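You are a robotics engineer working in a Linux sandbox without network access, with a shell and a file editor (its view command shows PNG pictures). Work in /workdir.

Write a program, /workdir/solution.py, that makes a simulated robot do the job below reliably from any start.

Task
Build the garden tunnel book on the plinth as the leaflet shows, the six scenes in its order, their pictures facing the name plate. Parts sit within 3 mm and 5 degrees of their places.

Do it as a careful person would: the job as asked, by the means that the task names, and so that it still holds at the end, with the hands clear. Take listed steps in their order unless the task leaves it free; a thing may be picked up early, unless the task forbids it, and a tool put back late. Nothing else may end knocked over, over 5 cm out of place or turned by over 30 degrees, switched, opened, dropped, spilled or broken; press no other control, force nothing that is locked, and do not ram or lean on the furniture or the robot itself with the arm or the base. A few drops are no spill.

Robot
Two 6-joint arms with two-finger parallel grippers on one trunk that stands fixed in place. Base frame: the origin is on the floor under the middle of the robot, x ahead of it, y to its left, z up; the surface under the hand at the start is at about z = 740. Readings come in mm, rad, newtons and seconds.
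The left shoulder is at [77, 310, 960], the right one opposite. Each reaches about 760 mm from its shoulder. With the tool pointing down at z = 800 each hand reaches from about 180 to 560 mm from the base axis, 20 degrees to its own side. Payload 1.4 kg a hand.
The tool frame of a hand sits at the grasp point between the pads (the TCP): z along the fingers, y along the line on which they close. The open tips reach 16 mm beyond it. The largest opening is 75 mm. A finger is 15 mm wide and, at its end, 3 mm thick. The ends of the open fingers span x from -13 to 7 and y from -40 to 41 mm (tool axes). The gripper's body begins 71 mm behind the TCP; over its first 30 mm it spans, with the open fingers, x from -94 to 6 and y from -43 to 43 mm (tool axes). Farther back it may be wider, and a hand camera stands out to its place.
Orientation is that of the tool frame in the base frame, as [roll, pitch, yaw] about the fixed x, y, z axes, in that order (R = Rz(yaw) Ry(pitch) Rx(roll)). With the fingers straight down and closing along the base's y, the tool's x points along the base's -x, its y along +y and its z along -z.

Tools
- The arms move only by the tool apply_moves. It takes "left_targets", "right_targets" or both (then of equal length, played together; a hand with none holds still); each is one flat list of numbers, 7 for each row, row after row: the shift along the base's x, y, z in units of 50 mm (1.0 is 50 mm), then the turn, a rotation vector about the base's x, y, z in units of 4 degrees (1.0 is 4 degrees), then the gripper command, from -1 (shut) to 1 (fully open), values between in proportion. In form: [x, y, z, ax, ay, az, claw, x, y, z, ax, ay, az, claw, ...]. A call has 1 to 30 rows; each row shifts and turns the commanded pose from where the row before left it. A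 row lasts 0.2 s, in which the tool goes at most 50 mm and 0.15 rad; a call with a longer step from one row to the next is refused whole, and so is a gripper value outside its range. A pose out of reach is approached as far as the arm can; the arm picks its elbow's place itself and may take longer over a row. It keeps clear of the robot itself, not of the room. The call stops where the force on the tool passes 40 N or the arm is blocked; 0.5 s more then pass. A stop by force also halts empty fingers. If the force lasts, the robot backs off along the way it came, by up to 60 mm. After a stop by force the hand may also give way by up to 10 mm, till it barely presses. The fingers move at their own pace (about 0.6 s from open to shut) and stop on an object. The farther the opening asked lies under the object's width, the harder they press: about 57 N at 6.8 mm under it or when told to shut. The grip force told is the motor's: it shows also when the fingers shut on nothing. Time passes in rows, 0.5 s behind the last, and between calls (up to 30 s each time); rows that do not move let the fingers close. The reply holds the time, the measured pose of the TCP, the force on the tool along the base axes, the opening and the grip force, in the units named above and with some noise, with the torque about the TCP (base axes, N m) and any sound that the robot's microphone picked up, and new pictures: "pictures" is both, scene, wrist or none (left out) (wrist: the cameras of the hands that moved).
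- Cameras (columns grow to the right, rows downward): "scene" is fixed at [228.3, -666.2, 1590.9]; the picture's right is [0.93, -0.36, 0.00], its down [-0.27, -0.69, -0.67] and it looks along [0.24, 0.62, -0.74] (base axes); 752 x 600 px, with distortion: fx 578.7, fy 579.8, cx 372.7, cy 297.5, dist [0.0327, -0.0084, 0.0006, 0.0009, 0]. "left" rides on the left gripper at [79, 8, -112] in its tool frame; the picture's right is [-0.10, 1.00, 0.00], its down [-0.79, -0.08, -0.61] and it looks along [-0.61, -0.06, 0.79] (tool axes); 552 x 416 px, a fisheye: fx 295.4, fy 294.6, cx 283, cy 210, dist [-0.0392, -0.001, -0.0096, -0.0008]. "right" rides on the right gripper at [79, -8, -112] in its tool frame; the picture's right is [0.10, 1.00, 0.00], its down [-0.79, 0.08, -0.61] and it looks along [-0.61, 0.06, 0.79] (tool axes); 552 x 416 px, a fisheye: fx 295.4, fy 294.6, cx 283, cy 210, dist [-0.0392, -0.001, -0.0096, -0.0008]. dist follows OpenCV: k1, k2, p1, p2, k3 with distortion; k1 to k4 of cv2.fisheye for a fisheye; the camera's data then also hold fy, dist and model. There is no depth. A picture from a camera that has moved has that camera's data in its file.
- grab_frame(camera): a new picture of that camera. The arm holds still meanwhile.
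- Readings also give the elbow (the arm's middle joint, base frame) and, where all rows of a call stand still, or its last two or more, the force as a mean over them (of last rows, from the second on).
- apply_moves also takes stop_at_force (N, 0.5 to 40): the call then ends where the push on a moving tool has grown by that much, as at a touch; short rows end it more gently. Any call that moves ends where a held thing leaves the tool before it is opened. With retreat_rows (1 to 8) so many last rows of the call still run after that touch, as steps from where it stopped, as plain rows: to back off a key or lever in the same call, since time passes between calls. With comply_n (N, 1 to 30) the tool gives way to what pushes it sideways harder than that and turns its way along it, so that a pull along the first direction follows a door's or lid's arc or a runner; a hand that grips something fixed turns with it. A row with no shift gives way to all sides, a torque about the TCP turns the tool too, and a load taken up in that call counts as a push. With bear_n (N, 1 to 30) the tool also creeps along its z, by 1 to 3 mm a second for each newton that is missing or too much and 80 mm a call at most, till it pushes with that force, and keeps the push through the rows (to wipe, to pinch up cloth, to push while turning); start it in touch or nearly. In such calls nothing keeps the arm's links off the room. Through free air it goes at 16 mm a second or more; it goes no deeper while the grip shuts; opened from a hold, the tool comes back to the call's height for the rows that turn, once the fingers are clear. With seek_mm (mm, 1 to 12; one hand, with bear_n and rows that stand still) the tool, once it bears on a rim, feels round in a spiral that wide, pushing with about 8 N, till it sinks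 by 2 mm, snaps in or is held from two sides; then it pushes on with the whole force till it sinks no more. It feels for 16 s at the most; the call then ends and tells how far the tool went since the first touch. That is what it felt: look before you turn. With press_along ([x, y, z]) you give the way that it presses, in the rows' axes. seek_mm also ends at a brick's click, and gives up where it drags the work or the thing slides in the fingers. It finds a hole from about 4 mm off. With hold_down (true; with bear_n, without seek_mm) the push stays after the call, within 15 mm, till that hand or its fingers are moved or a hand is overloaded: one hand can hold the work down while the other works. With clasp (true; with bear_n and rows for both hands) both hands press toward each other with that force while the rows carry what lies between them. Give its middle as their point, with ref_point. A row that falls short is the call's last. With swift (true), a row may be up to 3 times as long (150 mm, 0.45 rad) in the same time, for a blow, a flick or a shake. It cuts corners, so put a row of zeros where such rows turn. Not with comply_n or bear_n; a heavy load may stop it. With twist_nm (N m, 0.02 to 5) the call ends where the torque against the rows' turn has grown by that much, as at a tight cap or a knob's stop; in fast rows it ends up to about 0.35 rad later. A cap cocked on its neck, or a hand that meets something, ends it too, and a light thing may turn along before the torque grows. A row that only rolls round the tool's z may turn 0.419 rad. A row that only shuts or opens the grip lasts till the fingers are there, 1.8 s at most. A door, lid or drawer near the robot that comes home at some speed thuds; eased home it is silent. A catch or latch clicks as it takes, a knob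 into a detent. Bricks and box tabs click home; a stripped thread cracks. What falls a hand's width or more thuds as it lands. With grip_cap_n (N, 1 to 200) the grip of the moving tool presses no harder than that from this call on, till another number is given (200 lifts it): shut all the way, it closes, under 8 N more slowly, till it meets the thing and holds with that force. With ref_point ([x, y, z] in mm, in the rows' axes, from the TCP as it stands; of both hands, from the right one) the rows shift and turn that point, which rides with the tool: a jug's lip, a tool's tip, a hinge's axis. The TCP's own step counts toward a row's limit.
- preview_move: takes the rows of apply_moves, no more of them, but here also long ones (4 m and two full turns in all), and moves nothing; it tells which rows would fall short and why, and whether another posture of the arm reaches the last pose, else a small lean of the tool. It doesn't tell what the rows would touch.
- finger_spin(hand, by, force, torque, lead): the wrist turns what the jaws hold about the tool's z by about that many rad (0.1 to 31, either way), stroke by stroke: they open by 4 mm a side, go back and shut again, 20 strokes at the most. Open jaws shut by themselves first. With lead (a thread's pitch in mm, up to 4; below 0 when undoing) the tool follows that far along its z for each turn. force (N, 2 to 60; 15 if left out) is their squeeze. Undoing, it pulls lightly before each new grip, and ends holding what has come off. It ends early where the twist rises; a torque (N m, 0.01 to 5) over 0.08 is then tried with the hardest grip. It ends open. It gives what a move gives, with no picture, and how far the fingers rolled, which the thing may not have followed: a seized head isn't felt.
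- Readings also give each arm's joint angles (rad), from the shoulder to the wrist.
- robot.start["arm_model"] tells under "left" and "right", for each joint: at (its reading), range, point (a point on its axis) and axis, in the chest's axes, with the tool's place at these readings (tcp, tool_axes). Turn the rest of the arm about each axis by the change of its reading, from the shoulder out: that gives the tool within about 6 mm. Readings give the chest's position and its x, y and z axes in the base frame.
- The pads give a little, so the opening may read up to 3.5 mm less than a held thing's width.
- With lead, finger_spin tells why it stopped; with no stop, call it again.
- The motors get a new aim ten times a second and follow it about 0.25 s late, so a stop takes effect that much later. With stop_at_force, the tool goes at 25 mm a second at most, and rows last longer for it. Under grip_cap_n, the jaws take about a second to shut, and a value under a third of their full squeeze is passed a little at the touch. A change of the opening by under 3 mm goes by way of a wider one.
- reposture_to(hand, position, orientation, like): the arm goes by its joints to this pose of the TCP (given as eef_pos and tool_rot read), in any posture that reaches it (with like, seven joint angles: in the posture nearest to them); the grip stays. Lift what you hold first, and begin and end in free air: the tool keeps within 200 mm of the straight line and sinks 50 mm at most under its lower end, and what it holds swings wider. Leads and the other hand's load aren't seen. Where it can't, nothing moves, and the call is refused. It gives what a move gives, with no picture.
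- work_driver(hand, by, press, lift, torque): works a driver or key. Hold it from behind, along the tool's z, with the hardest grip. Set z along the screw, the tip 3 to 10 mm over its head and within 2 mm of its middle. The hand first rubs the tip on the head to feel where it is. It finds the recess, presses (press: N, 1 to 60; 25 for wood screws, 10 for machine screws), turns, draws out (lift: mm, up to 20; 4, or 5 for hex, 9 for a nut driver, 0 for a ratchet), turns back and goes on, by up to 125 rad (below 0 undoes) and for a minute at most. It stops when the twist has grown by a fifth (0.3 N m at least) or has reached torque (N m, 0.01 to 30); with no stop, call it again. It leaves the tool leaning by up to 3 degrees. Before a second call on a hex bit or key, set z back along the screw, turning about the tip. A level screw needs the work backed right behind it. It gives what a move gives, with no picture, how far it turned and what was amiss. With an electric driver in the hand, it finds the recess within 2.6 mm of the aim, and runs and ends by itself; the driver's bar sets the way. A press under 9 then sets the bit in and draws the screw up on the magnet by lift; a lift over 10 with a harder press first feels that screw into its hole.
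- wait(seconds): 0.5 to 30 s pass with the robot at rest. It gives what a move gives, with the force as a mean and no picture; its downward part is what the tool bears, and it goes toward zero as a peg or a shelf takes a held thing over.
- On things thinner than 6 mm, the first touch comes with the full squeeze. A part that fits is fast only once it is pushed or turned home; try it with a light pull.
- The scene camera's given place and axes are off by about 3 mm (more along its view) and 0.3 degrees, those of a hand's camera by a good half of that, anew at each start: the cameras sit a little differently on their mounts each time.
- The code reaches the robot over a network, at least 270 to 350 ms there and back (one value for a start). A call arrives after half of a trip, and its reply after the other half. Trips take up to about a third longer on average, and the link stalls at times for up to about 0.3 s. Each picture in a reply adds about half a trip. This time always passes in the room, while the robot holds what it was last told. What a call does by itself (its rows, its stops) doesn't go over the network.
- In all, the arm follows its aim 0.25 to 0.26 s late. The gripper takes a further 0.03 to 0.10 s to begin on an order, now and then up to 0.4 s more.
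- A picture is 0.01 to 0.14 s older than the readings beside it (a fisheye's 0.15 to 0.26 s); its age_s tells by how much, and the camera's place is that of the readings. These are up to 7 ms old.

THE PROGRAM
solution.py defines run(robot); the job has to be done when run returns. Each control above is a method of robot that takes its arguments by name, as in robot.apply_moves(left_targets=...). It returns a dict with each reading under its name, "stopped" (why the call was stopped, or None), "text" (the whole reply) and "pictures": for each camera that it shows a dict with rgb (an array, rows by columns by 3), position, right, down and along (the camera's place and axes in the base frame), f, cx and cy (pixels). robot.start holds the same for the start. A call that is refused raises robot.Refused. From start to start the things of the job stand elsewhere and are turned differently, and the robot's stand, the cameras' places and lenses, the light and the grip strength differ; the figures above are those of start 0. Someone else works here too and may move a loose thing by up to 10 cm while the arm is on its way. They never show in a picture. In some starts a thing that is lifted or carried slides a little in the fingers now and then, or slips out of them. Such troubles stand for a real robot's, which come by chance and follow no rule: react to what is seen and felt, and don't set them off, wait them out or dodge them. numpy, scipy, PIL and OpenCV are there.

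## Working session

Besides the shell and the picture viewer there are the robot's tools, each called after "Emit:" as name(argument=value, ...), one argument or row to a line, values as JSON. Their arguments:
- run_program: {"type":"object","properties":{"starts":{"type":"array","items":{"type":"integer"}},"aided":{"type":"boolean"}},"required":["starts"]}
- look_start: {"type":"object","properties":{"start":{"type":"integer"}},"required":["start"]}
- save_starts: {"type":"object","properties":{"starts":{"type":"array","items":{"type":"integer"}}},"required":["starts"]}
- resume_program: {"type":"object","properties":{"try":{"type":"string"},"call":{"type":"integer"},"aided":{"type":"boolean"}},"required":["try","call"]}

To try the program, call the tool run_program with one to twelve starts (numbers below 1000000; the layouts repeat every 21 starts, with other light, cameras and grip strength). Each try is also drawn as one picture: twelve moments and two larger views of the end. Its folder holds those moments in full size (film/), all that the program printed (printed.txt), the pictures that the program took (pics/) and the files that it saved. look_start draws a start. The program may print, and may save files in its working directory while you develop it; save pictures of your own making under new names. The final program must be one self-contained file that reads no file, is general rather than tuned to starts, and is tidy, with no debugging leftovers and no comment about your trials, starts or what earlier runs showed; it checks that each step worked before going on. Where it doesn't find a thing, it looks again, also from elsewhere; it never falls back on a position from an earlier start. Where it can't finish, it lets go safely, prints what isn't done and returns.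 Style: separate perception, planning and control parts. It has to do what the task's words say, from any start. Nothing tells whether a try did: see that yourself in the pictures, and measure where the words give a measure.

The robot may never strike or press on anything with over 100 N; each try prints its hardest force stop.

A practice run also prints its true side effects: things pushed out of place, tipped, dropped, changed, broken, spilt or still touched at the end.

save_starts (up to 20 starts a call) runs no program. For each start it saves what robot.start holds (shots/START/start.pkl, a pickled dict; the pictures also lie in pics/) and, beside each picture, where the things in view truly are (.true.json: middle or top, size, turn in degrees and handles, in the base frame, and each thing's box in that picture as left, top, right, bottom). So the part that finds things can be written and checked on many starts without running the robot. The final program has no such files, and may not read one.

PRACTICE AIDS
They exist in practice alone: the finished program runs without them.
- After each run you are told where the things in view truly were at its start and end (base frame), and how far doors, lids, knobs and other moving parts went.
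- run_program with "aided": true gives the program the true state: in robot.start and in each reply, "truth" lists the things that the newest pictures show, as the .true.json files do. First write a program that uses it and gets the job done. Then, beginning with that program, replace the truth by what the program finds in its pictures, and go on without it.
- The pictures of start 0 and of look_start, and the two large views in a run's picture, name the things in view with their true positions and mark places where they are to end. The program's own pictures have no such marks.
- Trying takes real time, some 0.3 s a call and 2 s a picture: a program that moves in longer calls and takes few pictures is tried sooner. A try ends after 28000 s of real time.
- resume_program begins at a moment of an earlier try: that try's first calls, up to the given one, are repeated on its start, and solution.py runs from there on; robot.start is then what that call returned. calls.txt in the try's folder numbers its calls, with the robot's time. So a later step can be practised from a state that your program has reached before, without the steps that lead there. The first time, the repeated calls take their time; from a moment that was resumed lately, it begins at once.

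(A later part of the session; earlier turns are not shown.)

View /workdir/dev/v/a.png

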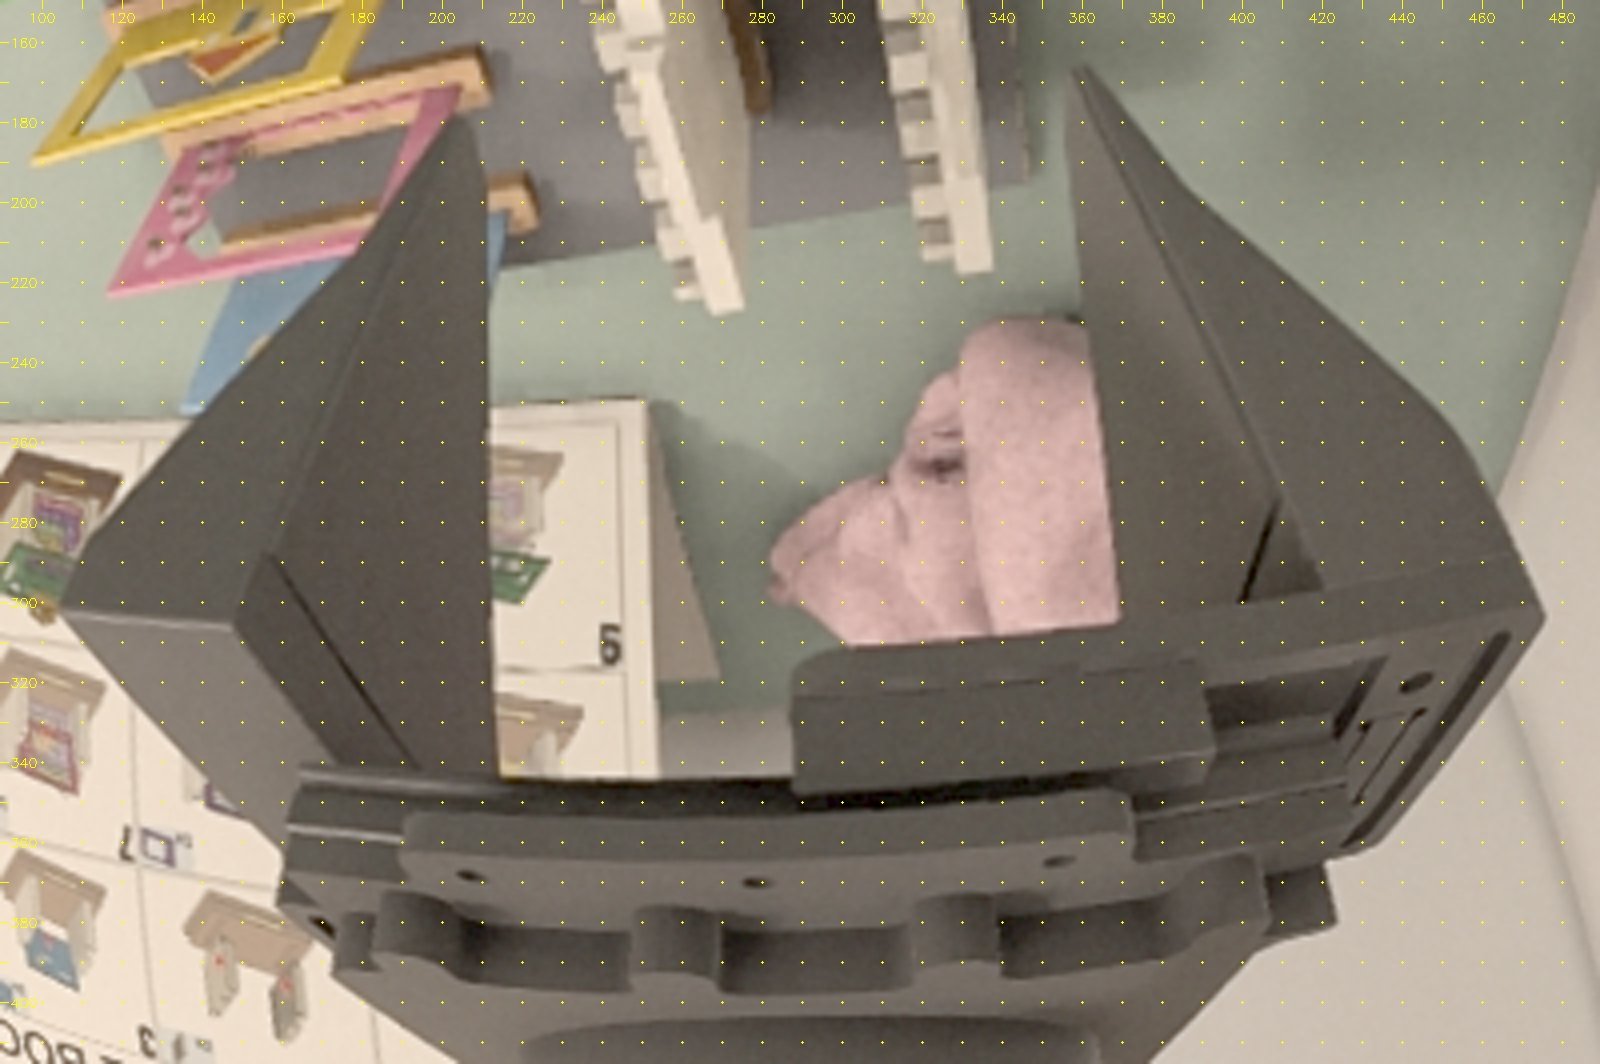

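```bash
cd /workdir; ls; ls dev runs; cat dev/geo.py
```

```text
dev
pics
runs
shots
solution.py
start0
dev:
__pycache__
base.py
cal7.pkl
ctl.py
dims.py
geo.py
kin.py
lv.pkl
m1.py
m2.py
m3.py
m4.py
m5.py
m6.py
mont.py
tab.py
v
zoom.py

runs:
002_start1
004_start10
005_start7
import numpy as np, cv2
from scipy.spatial import ConvexHull
from scipy.spatial.transform import Rotation

def frame(rot=np.eye(3), pos=(0,0,0)):
    T=np.eye(4); T[:3,:3]=rot; T[:3,3]=pos; return T
def shift(x=0.,y=0.,z=0.): return frame(pos=(x,y,z))
def turn(axis,deg): return frame(Rotation.from_euler(axis,deg,degrees=True).as_matrix())
def inv(T): return frame(T[:3,:3].T,-T[:3,:3].T@T[:3,3])
def apply(T,P): return np.asarray(P,float)@T[:3,:3].T+T[:3,3]
def step(v): return frame(cv2.Rodrigues(np.radians(np.asarray(v[3:],float)))[0],v[:3])
def unstep(T): return np.r_[T[:3,3],np.degrees(Rotation.from_matrix(T[:3,:3]).as_rotvec())]

class Picture:
    def __init__(s,d):
        s.rgb=d['rgb'].astype(np.float32); s.f=np.array([d['f'],d['fy']]); s.c=np.array([d['cx'],d['cy']])
        s.k=np.array(d['dist'],float); s.fish=d['model']=='fisheye'
        R=np.array([d['right'],d['down'],d['along']],float).T
        s.pose=frame(Rotation.from_matrix(R).as_matrix(),d['position'])
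    def project(s,P):
        k=s.k
        if s.fish:
            r=np.hypot(P[...,0],P[...,1])+1e-9; t=np.minimum(np.arctan2(r,P[...,2]),1.3); u=t*t
            return P[...,:2]*(t*(1+u*(k[0]+u*(k[1]+u*(k[2]+u*k[3]))))/r)[...,None]*s.f+s.c
        z=np.maximum(P[...,2],1e-3); x,y=P[...,0]/z,P[...,1]/z; u=np.minimum(x*x+y*y,3); g=1+u*(k[0]+u*(k[1]+u*k[4]))
        return np.stack([x*g+2*k[2]*x*y+k[3]*(u+2*x*x),y*g+k[2]*(u+2*y*y)+2*k[3]*x*y],-1)*s.f+s.c
    def rays(s,uv):
        uv=np.asarray(uv,float); p=(uv-s.c)/s.f; k=s.k
        if s.fish:
            d=np.linalg.norm(p,axis=-1)+1e-9; t=d.copy()
            for _ in range(8):
                u=np.minimum(t,1.3)**2; t=d/(1+u*(k[0]+u*(k[1]+u*(k[2]+u*k[3]))))
            return np.concatenate([p*(np.sin(t)/d)[...,None],np.cos(t)[...,None]],-1)
        P=np.concatenate([p,np.ones(p.shape[:-1]+(1,))],-1)
        for _ in range(6): P[...,:2]+=(uv-s.project(P))/s.f
        return P/np.linalg.norm(P,axis=-1,keepdims=True)
def load(path):
    import json
    d=json.load(open(path.replace('.png','.json'))); d['rgb']=cv2.imread(path)[...,::-1].copy(); return Picture(d)
def onplane(pic,T,uv,axis,val):
    r=pic.rays(np.array(uv,float))@T[:3,:3].T; o=T[:3,3]
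    return o+r*((val-o[axis])/r[...,axis])[...,None]

COL=dict(table=(135,160,135),board=(100,95,100),wood=(135,88,62),holder=(215,150,90),wall=(225,210,185),roof=(85,140,85),
 blue=(95,140,185),yellow=(215,170,40),green=(70,140,50),purple=(95,50,125),pink=(205,85,120),cream=(215,200,165),gold=(185,135,35),
 brass=(250,215,80),grip=(50,50,47),hole=(35,20,13),groove=(105,92,75),roofhole=(14,24,14),edge=(190,140,90))
def feat(rgb):
    l=np.log(np.asarray(rgb,np.float32)+12)
    return np.stack([l.mean(-1),2.0*(l[...,0]-l[...,1]),1.5*((l[...,0]+l[...,1])/2-l[...,2])],-1)
def box(m,x,y,z): return (m,[(a,b,c) for a in x for b in y for c in z])
def pm(a): return (-a,a)
class Shape:
    def __init__(s,pieces,gap=2.5,edges=True):
        planes=[];pts=[];tan=[];s.tag=[]
        s.verts=np.concatenate([np.array(v,float) for _,v in pieces]); s.lo=s.verts.min(0)-.1; s.hi=s.verts.max(0)+.1
        s.col=np.array([COL[m] for m,_ in pieces],np.float32)
        for ip,(m,v) in enumerate(pieces):
            v=np.array(v,float); h=ConvexHull(v); planes.append(np.unique(h.equations.round(6)+0.,axis=0))
            for i,tri in enumerate(h.simplices):
                for k,j in enumerate(h.neighbors[i]):
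                    if j>i and h.equations[i,:3]@h.equations[j,:3]<0.9999:
                        a,b=v[np.delete(tri,k)]; L=np.linalg.norm(b-a); n=int(round(L/gap))
                        for t in (np.arange(n)+.5)/max(n,1): pts.append(a+t*(b-a)); tan.append((b-a)/L); s.tag.append((ip,*np.delete(tri,k),t))
        K=max(len(p) for p in planes)
        s.planes=np.array([np.r_[p,np.repeat(p[:1],K-len(p),0)] for p in planes],np.float32)
        s.pts=np.array(pts); s.tan=np.array(tan)
    def cast(s,o,d):
        t=np.full(len(d),np.inf); col=np.zeros((len(d),3),np.float32); nrm=np.zeros((len(d),3))
        with np.errstate(divide='ignore',invalid='ignore'):
            a,b=(s.lo-o)/d,(s.hi-o)/d
            idx=np.flatnonzero(np.maximum(np.minimum(a,b).max(1),0)<np.maximum(a,b).min(1))
            if len(idx):
                den=np.einsum('mkc,nc->nmk',s.planes[...,:3],d[idx].astype(np.float32),optimize=True)
                tt=-(s.planes[...,:3]@o.astype(np.float32)+s.planes[...,3])/den
                ent=np.where(den<0,tt,-np.inf); k=ent.argmax(2); t0=ent.max(2); t1=np.where(den>0,tt,np.inf).min(2)
                t0=np.where((t0<t1)&(t0>0),t0,np.inf); m=t0.argmin(1); r=np.arange(len(idx))
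                t[idx]=t0[r,m]; col[idx]=s.col[m]; nrm[idx]=s.planes[m,k[r,m],:3]
        return t,col,nrm
def cast(bodies,cam,rays):
    """bodies: list of (shape, world pose); returns depth, colour, body index"""
    d=rays@cam[:3,:3].T
    with np.errstate(divide='ignore'): t=np.where(d[:,2]<0,(739.9-cam[2,3])/d[:,2],1e6)
    col=np.tile(np.float32(COL['table']),(len(d),1)); who=np.full(len(d),-1)
    for i,(sh,T) in enumerate(bodies):
        L=inv(T)@cam; tt,c,n=sh.cast(L[:3,3],rays@L[:3,:3].T); hit=tt<t
        t[hit]=tt[hit]; who[hit]=i; col[hit]=c[hit]*(0.62+0.38*np.clip(n[hit]@T[2,:3],-.5,1))[:,None]
    return t,col,who
def render(pic,bodies,cam):
    h,w=pic.rgb.shape[:2]; uv=np.stack(np.meshgrid(np.arange(w),np.arange(h)),-1).reshape(-1,2)
    out=[cast(bodies,cam,pic.rays(uv[i:i+20000]))[1] for i in range(0,len(uv),20000)]
    return np.concatenate(out).reshape(h,w,3)

def plinth_shape(h=12,a=74,b=60,xi=49.08,xo=57,l=40,A=79.75,B=63.65,H=26,z0=1.65,nx=30,n0=14.5,n1=24.5,nt=.5):
    P=[box('wood',pm(A),pm(B),(z0,h)),box('wood',pm(a),pm(b),(h,H)),box('brass',pm(nx),(-b-nt,-b),(n0,n1))]
    P+=[box('hole',(s*xi,s*xo),pm(l),(H-1,H+.02)) for s in (-1,1)]
    return P
def wall_shape(t=7,W=15,hl=50,zb=14,zt=91,zr=88,zf=82,g=1.5,gf=4.3,pitch=16,ty=19.5,ty2=18,tx2=2,ztt=99,zc=96,by=39.5):
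    # origin under the foot, plate middle; ribs toward +x
    h=t/2; P=[box('wall',pm(h),pm(hl),(zb,zt))]
    P.append(('wall',box('',pm(h),pm(ty),(zt,zc))[1]+box('',pm(tx2),pm(ty2),(ztt,))[1]))
    P.append(('wall',box('',pm(h),pm(by),(3,zb))[1]+box('',pm(2),pm(by-1.5),(0,))[1]))
    c=(np.arange(6)-2.5)*pitch
    for i in range(7):
        lo=(-hl,-hl) if i==0 else (c[i-1]+g,c[i-1]+gf); hi=(hl,hl) if i==6 else (c[i]-g,c[i]-gf)
        P.append(('wall',box('',(h,W-h),(lo[0],hi[0]),(zb,zf))[1]+box('',(h,W-h),(lo[1],hi[1]),(zr,))[1]))
    P+=[box('groove',(h,W-h-.05),(y-g,y+g),(zb,zf-4)) for y in c]
    return P
def roof_shape(A=66,B=54,t=6,xi=48.3,xo=57.3,l=20.2,wx=40,w0=15,w1=46.4,b0=12.3,b1=15.3,rx=32,ry=12,H=22,sx=15.2,sy=2.35):
    z=(0,t); P=[box('roof',pm(wx),pm(w0),z),box('roof',pm(rx),pm(ry),(t,H)),box('roofhole',pm(sx),pm(sy),(H-1,H+.02))]
    for s in (-1,1):
        P+=[box('roof',pm(wx),(s*w1,s*B),z),box('roof',(s*wx,s*xi),pm(B),z),box('roof',(s*xo,s*A),pm(B),z)]
        for u in (-1,1): P+=[box('roof',(s*xi,s*xo),(u*l,u*B),z),box('roof',(s*b0,s*b1),(u*w0,u*w1),z)]
    return P

def sample(img,uv):
    uv=np.asarray(uv,np.float32); sh=uv.shape[:-1]; uv=uv.reshape(sh[0],-1,2)
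    return cv2.remap(img,uv[...,0],uv[...,1],cv2.INTER_LINEAR,borderMode=cv2.BORDER_REPLICATE).reshape(*sh,-1)
def edge_points(pic,bodies,cam,which,mask=None):
    """visible edge samples of the bodies listed in which: (body, index, expected step)"""
    B=np.concatenate([np.full(len(bodies[i][0].pts),i) for i in which]); I=np.concatenate([np.arange(len(bodies[i][0].pts)) for i in which])
    P=np.concatenate([apply(inv(cam)@bodies[i][1],bodies[i][0].pts) for i in which]); D=np.concatenate([bodies[i][0].tan@(inv(cam)@bodies[i][1])[:3,:3].T for i in which])
    uv=pic.project(P); tg=pic.project(P+D)-uv; ln=np.linalg.norm(tg,axis=1)+1e-9; n=np.stack([-tg[:,1],tg[:,0]],1)/ln[:,None]
    h,w=pic.rgb.shape[:2]; dist=np.linalg.norm(P,axis=1)
    ok=(uv[:,0]>3)&(uv[:,0]<w-4)&(uv[:,1]>3)&(uv[:,1]<h-4)&(P[:,2]>0)&(np.linalg.norm(uv-pic.c,axis=1)<(283 if pic.fish else 1e4))
    if mask is not None: ok[ok]&=~mask[uv[ok,1].astype(int),uv[ok,0].astype(int)]
    k=np.flatnonzero(ok); t,_,_=cast(bodies,cam,P[k]/dist[k,None]); k=k[t>dist[k]-0.4]
    _,c,_=cast(bodies,cam,pic.rays(np.concatenate([uv[k]+o*n[k] for o in (-1.6,-.4,.4,1.6)])))
    f=feat(c).reshape(4,-1,3); d=f[2]-f[1]; clean=np.linalg.norm(f[3]-f[0]-d,axis=1)<0.5*np.linalg.norm(d,axis=1)
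    good=(np.linalg.norm(d,axis=1)>0.2)&clean
    k=k[good]; return B[k],I[k],uv[k],n[k],d[good],np.minimum(ln[k],1.)
def find_edges(pic,uv,n,d,L):
    s=np.arange(-L-2,L+2.01,.5); tg=np.stack([n[:,1],-n[:,0]],1)
    prof=sum(sample(pic.rgb,uv[:,None]+s[None,:,None]*n[:,None]+o*tg[:,None]) for o in (-1,0,1))/3
    F=feat(prof); st=F[:,4:]-F[:,:-4]; G=prof[:,4:]-prof[:,:-4]; s=s[2:-2]
    dn=np.linalg.norm(d,axis=1); q=np.einsum('nsc,nc->ns',st,d/dn[:,None]); cos=q/(np.linalg.norm(st,axis=2)+.02)
    g=np.linalg.norm(G,axis=2)*(q>0)
    peak=np.zeros_like(g,bool); peak[:,1:-1]=(g[:,1:-1]>g[:,:-2])&(g[:,1:-1]>=g[:,2:])
    off=np.zeros_like(g); off[:,1:-1]=.25*(g[:,2:]-g[:,:-2])/np.maximum(2*g[:,1:-1]-g[:,2:]-g[:,:-2],1e-6)
    qual=peak*np.clip((q-.04)/(.35*dn[:,None]),0,1)*np.clip((cos-.3)/.4,0,1)
    return s+np.clip(off,-.5,.5),qual
def pick(pos,qual,at,sig):
    w=qual*np.exp(-.5*((pos-at[:,None])/(1.5*sig))**2); j=w.argmax(1); r=np.arange(len(j))
    return pos[r,j],qual[r,j]
def overlay(pic,uv,col=None,s=3,crop=None):
    im=cv2.resize(np.clip(pic.rgb[...,::-1],0,255).astype(np.uint8),None,fx=s,fy=s,interpolation=cv2.INTER_CUBIC)
    for i,p in enumerate(uv): cv2.circle(im,(int((p[0]+.5)*s*8-4),int((p[1]+.5)*s*8-4)),8,(0,255,255) if col is None else tuple(int(c) for c in col[i]),-1,cv2.LINE_AA,3)
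    if crop=='auto':
        a=np.maximum((uv.min(0)-12)*s,0).astype(int); b=((uv.max(0)+12)*s).astype(int); im=im[a[1]:b[1],a[0]:b[0]]
    return im
def fit_cam(pic,bodies,cam,which,mask=None,sd=(8,8,8,3,3,3),sched=(14,10,7,5,3,2,1.2,.8,.6),about=150):
    """refine the camera pose; prior is about a point in front of the camera"""
    A=shift(0,0,about); x=np.zeros(6); cam0=cam
    for sig in sched:
        cam=cam0@A@step(x)@inv(A)
        B,I,uv,n,d,ln=edge_points(pic,bodies,cam,which,mask)
        W=np.array([apply(bodies[b][1],bodies[b][0].pts[i]) for b,i in zip(B,I)])
        pr=lambda x:((pic.project(apply(inv(cam0@A@step(x)@inv(A)),W))-uv)*n).sum(1)
        J=np.stack([(pr(x+e*.01)-pr(x))/.01 for e in np.eye(6)],1)
        pos,qual=find_edges(pic,uv,n,d,int(2.5*sig+2)); dx=np.zeros(6)
        for it in range(5):
            m,q=pick(pos,qual,J@dx,sig); r=m-J@dx; w=q*ln/(1+(r/sig)**2)**2/max(sig,.6)**2
            dx=np.linalg.solve((J.T*w)@J+np.diag(1/np.square(sd)),(J.T*w)@m-x/np.square(sd))
        x=x+dx
    r=m-J@dx
    return cam0@A@step(x)@inv(A),dict(B=B,I=I,uv=uv+n*(J@dx)[:,None],obs=uv+n*m[:,None],n=n,r=r,q=q*ln,inl=((np.abs(r)<1)&(q>.3)).mean(),x=x)
def gripmask(pic):
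    m=np.zeros(pic.rgb.shape[:2],np.uint8); return m>0
def holder(x,y,a,b,z0,z1): return box('holder',(x-a,x+a),(y-b,y+b),(z0,z1))
def lboard_shape(A=130,B=95,t=6,hx=70,y0=-66,dy=44,a=54,b=7,H=21,wx0=-105,wx1=-50,wa=9,wb=45,WH=23):
    return [box('board',pm(A),pm(B),(t-.3,t)),box('edge',pm(A),pm(B),(0,t-.3))]+[holder(hx,y0+dy*i,a,b,t,H) for i in range(4)]+[holder(x,0,wa,wb,t,WH) for x in (wx0,wx1)]
def rboard_shape(A=130,B=95,t=6,hx=-72,y0=-43,y1=23,a=54,b=7,H=21,cx=58,cy=66,ca=21,cb=8,CH=21):
    return [box('board',pm(A),pm(B),(t-.3,t)),box('edge',pm(A),pm(B),(0,t-.3))]+[holder(hx,y,a,b,t,H) for y in (y0,y1)]+[holder(cx,cy,ca,cb,t,CH)]
def card_shape(m='blue',A=48,H=74,t=1.2,s=9,top=9):
    if m=='blue': return [box(m,pm(A),pm(t),(0,H))]
    return [box(m,(-A,-A+s),pm(t),(0,H)),box(m,(A-s,A),pm(t),(0,H)),box(m,(-A+s,A-s),pm(t),(H-top,H)),box(m,(-A+s,A-s),pm(t),(0,9))]
def rectify(pic,cam,T,xs,zs,res=8,plane='xz',off=0):
    u,v=np.meshgrid(np.arange(xs[0],xs[1],1/res),np.arange(zs[1],zs[0],-1/res)); o=0*u+off
    P=np.stack({'xz':[u,o,v],'xy':[u,v,o],'yz':[o,u,v]}[plane],-1); uv=pic.project(apply(inv(cam)@T,P)).astype(np.float32)
    im=cv2.remap(np.clip(pic.rgb[...,::-1],0,255).astype(np.uint8),uv[...,0],uv[...,1],cv2.INTER_CUBIC)
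    for x in range(int(np.ceil(xs[0]/10))*10,int(xs[1])+1,10):
        X=int((x-xs[0])*res); cv2.putText(im,str(x),(X-10,12),0,.4,(0,255,255),1)
        for z in range(int(np.ceil(zs[0]/10))*10,int(zs[1])+1,10):
            Z=int((zs[1]-z)*res); cv2.circle(im,(X,Z),1,(0,255,255),-1); cv2.putText(im,str(z),(0,Z+4),0,.4,(0,255,255),1)
    return im
```

```bash
cd /workdir; cat dev/kin.py dev/ctl.py; cat solution.py; cat dev/dims.py dev/mont.py dev/zoom.py
```

```text
import numpy as np
from geo import *
class Arm:
    """closed form inverse kinematics from the arm model"""
    def __init__(s,model,chest):
        s.m=model; keep=[0,1,3,4,5,6]
        s.at=np.array(model['at'])[keep]; s.range=np.array(model['range'])[keep]
        s.pt=np.array(model['point'])[keep]+chest; s.ax=np.array(model['axis'])[keep]; s.ax/=np.linalg.norm(s.ax,axis=1)[:,None]
        s.tool=frame(Rotation.from_matrix(np.array(model['tool_axes']).T).as_matrix(),np.array(model['tcp'])+chest)
    def chain(s,q):
        T=np.eye(4); P=[];A=[]
        for p,a,d in zip(s.pt,s.ax,np.asarray(q)-s.at):
            P.append(apply(T,p)); A.append(T[:3,:3]@a); R=cv2.Rodrigues(a*d)[0]; T=T@frame(R,p-R@p)
        return T@s.tool,np.array(P),np.array(A)
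    def fk(s,q): return s.chain(q)[0]
    def jac(s,q):
        T,P,A=s.chain(q); return T,np.r_[np.cross(A,T[:3,3]-P).T,A.T]
    def ik(s,T):
        sgn=s.ax[0,2]; base=s.pt[0]
        w=apply(T,(-45,0,-166)); az=np.arctan2(w[1]-base[1],w[0]-base[0])
        e=np.array([np.cos(az),np.sin(az),0]); l=np.array([-e[1],e[0],0]); z=T[:3,2]
        side=np.arcsin(np.clip(z@l,-1,1)); pitch=np.arctan2(z@e,z[2])%(2*np.pi)
        r=(w-base)@e-20-74.1*np.sin(pitch); h=w[2]-s.pt[1,2]-74.1*np.cos(pitch)
        c=(r*r+h*h-264**2-252.2**2)/(2*264*252.2)
        if abs(c)>1: return None
        b=np.arccos(c); q1=np.arctan2(r,h)-np.arctan2(252.2*np.sin(b),264+252.2*c); q3=b+0.2402
        x0=np.cross(l,z)/np.cos(side); roll=np.arctan2(np.cross(x0,T[:3,0])@z,x0@T[:3,0])
        return np.array([az*sgn,q1,q3,pitch-q1-q3,np.pi/2-sgn*side,sgn*roll])
    def margin(s,T):
        q=s.ik(T)
        return -1. if q is None else min((q-s.range[:,0]).min(),(s.range[:,1]-q).min(),q[2]-0.45)
import numpy as np, pickle, time
from kin import *
np.set_printoptions(precision=2,suppress=True,linewidth=200)
DOWN=frame(np.array([[-1.,0,0],[0,1,0],[0,0,-1]]))
class Ctl:
    def __init__(s,robot):
        s.r=robot; s.last=robot.start; s.log=[('start',robot.start)]; s.t0=time.time()
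        s.arm={h:Arm(robot.start['arm_model'][h],np.array([0,0,960.])) for h in ('left','right')}
        s.cmd={h:s.pose(h) for h in ('left','right')}; s.claw={'left':1.,'right':1.}
        s.truth={}; s.note(robot.start)
    def note(s,r):
        for t in r.get('truth') or []:
            n=t['name']
            s.truth[n]=t
    def pose(s,h): return frame(Rotation.from_euler('xyz',s.last[h+'_tool_rot']).as_matrix(),s.last[h+'_eef_pos'])
    def send(s,h,path,rest=0,claw=None,tag='',quiet=False,**kw):
        if claw is not None: s.claw[h]=claw
        rows=[]
        for T in path:
            C=s.cmd[h]; rows.append([*((T[:3,3]-C[:3,3])/50),*(np.degrees(Rotation.from_matrix(T[:3,:3]@C[:3,:3].T).as_rotvec())/4),s.claw[h]]); s.cmd[h]=T
        rows+=[[0]*6+[s.claw[h]]]*rest
        for i in range(0,len(rows),30):
            s.last=s.r.apply_moves(**{h+'_targets':[float(x) for r in rows[i:i+30] for x in r]},**kw)
            if s.last['stopped']: break
        s.log.append((tag,dict(s.last,cmd=s.cmd[h])))
        M=s.pose(h); C=s.cmd[h]
        if not quiet: print(tag,h,'t',s.last['time_s'],'cmd',C[:3,3],'err',M[:3,3]-C[:3,3],np.degrees(Rotation.from_matrix(M[:3,:3]@C[:3,:3].T).as_rotvec()),'F',s.last[h+'_ft_force'],'op',s.last[h+'_opening'],s.last[h+'_gripper_force'],'stop',s.last['stopped'],[l for l in s.last['text'].split('\n') if 'reach' in l or 'sound' in l.lower()])
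        return s.last
    def line(s,h,T,stepmm=30,n=None,**kw):
        C=s.cmd[h]; d=T[:3,3]-C[:3,3]; w=Rotation.from_matrix(T[:3,:3]@C[:3,:3].T).as_rotvec()
        n=n or int(max(1,np.ceil(np.linalg.norm(d)/stepmm),np.ceil(np.linalg.norm(w)/.13)))
        return s.send(h,[frame(Rotation.from_rotvec(w*k/n).as_matrix()@C[:3,:3],C[:3,3]+d*k/n) for k in range(1,n+1)],**kw)
    def joint(s,h,T,**kw):
        a=s.arm[h]; q0=a.ik(s.cmd[h]); q1=a.ik(T); assert a.margin(T)>0,(T,q1)
        n=1
        while True:
            P=[s.cmd[h]]+[a.fk(q0+(q1-q0)*k/n) for k in range(1,n)]+[T]
            D=np.array([unstep(inv(x)@y) for x,y in zip(P,P[1:])])
            if np.linalg.norm(D[:,:3],axis=1).max()<45 and np.linalg.norm(D[:,3:],axis=1).max()<8: break
            n+=1
        return s.send(h,P[1:],**kw)
    def shot(s,c,tag=''):
        r=s.r.grab_frame(camera=c); s.note(r); s.log.append((tag,dict(s.last,pictures=r['pictures'],truth=r.get('truth')))); return Picture(r['pictures'][c])
    def save(s):
        print('real time',time.time()-s.t0); pickle.dump(s.log,open('log.pkl','wb'))
def lookpose(target,yaw,pitch,dist,roll=0,el=25):
    R=turn('z',yaw)@turn('y',-pitch)@turn('x',roll)@DOWN
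    ray=apply(R,[-np.sin(np.radians(el)),0,np.cos(np.radians(el))])
    return frame(R[:3,:3],np.array(target)-dist*ray-apply(R,[79,0,-112]))
import sys; sys.path.insert(0,'/workdir/dev')
from ctl import *
def run(robot):
    c=Ctl(robot); rng=np.random.default_rng(0)
    P=np.array(c.truth['weighted plinth']['centre'])+(0,0,13)
    for h,sg in (('left',1),('right',-1)):
        home=c.cmd[h]; L=[]
        while len(L)<22:
            yaw=sg*rng.uniform(-155,65)
            T=lookpose(P,yaw,rng.uniform(-15,30),rng.uniform(220,320),rng.uniform(-20,20),el=rng.uniform(15,25))
            if c.arm[h].margin(T)>.1 and T[2,3]>870: L.append((yaw,T))
        for yaw,T in sorted(L,key=lambda x:-sg*x[0]):
            c.joint(h,T,rest=1,tag='cal'); c.shot(h,'cal_'+h)
        T=lookpose(P,-sg*60,0,270); c.joint(h,T,rest=1)
        if h=='left':
            for ax in range(3):
                for d in [1]*6+[-1]*10:
                    c.line(h,shift(*np.eye(3)[ax]*d*.7)@c.cmd[h],tag='step%d'%ax)
                c.shot(h,'hyst')
        c.joint(h,home)
    c.save()
from geo import *
import inspect
def defaults(fn): return {k:float(v.default) for k,v in inspect.signature(fn).parameters.items()}
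def points(fn,par,shape):
    V=[np.array(v,float) for _,v in fn(**par)]
    return np.array([V[ip][a]*(1-t)+V[ip][b]*t for ip,a,b,t in shape.tag])
def refine(fn,free,views,par=None,iters=3,others=lambda i:[],sched=(2,1.2,.8,.6),verbose=True):
    """views: list of [pic, cam, pose, mask]; cameras are free"""
    par=par or defaults(fn)
    for it in range(iters):
        sh=Shape(fn(**par)); p0=points(fn,par,sh); dP=[(points(fn,dict(par,**{k:par[k]+.01}),sh)-p0)/.01 for k in free]
        H=np.eye(len(free))*.05; g=np.zeros(len(free)); rs=[]
        for iv,v in enumerate(views):
            pic,cam,T,mask=v[:4]
            cam,o=fit_cam(pic,[(sh,T)]+others(iv),cam,[0],mask,sched=sched); v[1]=cam; v[4:]=[o]
            L=inv(cam)@T; P=p0[o['I']]; pr=lambda L,P:(pic.project(apply(L,P))*o['n']).sum(1)
            Jc=np.stack([(pr(L@step(e*.01),P)-pr(L,P))/.01 for e in np.eye(6)],1)
            Jd=np.stack([(pr(L,P+d[o['I']]*.01)-pr(L,P))/.01 for d in dP],1)
            w=o['q']/(1+(o['r']/.7)**2)**2; Hc=np.linalg.inv((Jc.T*w)@Jc+np.eye(6)*1e-3); Jr=Jd-Jc@(Hc@((Jc.T*w)@Jd))
            H+=(Jr.T*w)@Jr; g+=(Jr.T*w)@o['r']; rs.append(o['r'][o['q']>.3])
        d=np.linalg.solve(H,g)
        for k,x in zip(free,d): par[k]+=x
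        if verbose: print(it,'med',np.median(np.abs(np.concatenate(rs))).round(3),{k:round(float(par[k]),2) for k in free})
    return par
def show(views,out,cols=3,s=2.5):
    from mont import mont
    mont([overlay(v[0],v[4]['uv'],[(0,255,0) if abs(r)<.6 and q>.2 else (0,0,255) for r,q in zip(v[4]['r'],v[4]['q'])],s,'auto') for v in views],out,cols,1)
import cv2,sys,numpy as np
def mont(files,out,cols=2,scale=2,rot=False,crop=None):
    ims=[]
    for f in files:
        im=cv2.imread(f) if isinstance(f,str) else f
        if crop: im=im[crop[1]:crop[3],crop[0]:crop[2]]
        if rot: im=im[::-1,::-1]
        im=cv2.resize(im,None,fx=scale,fy=scale,interpolation=cv2.INTER_CUBIC)
        if isinstance(f,str): cv2.putText(im,f.split('/')[-1],(5,18),0,0.6,(0,255,255),1)
        ims.append(im)
    H=max(i.shape[0] for i in ims);W=max(i.shape[1] for i in ims)
    ims=[np.pad(i,((0,H-i.shape[0]),(0,W-i.shape[1]),(0,0))) for i in ims]
    while len(ims)%cols: ims.append(np.zeros_like(ims[0]))
    cv2.imwrite(out,np.vstack([np.hstack(ims[i:i+cols]) for i in range(0,len(ims),cols)]))
if __name__=='__main__':
    mont(sys.argv[4:],sys.argv[1],int(sys.argv[2]),float(sys.argv[3]))
import cv2,sys,numpy as np
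def zoom(f,x0,y0,x1,y1,s,gamma=1.0,grid=10):
    im=cv2.imread(f) if isinstance(f,str) else f
    c=im[y0:y1,x0:x1].astype(np.float32)/255
    c=(np.clip(c,0,1)**gamma*255).astype(np.uint8)
    c=cv2.resize(c,None,fx=s,fy=s,interpolation=cv2.INTER_CUBIC)
    for x in range((x0//grid+1)*grid,x1,grid):
        X=int((x-x0+.5)*s); cv2.line(c,(X,0),(X,8),(0,255,255),1); 
        if x%(2*grid)==0: cv2.putText(c,str(x),(X-14,22),0,0.45,(0,255,255),1)
        for y in range((y0//grid+1)*grid,y1,grid): cv2.circle(c,(X,int((y-y0+.5)*s)),1,(0,255,255),-1)
    for y in range((y0//grid+1)*grid,y1,grid):
        Y=int((y-y0+.5)*s); cv2.line(c,(0,Y),(8,Y),(0,255,255),1)
        if y%(2*grid)==0: cv2.putText(c,str(y),(10,Y+5),0,0.45,(0,255,255),1)
    return c
if __name__=='__main__':
    a=sys.argv
    cv2.imwrite(a[1],zoom(a[2],*map(int,a[3:8]),float(a[8]) if len(a)>8 else 1))
```

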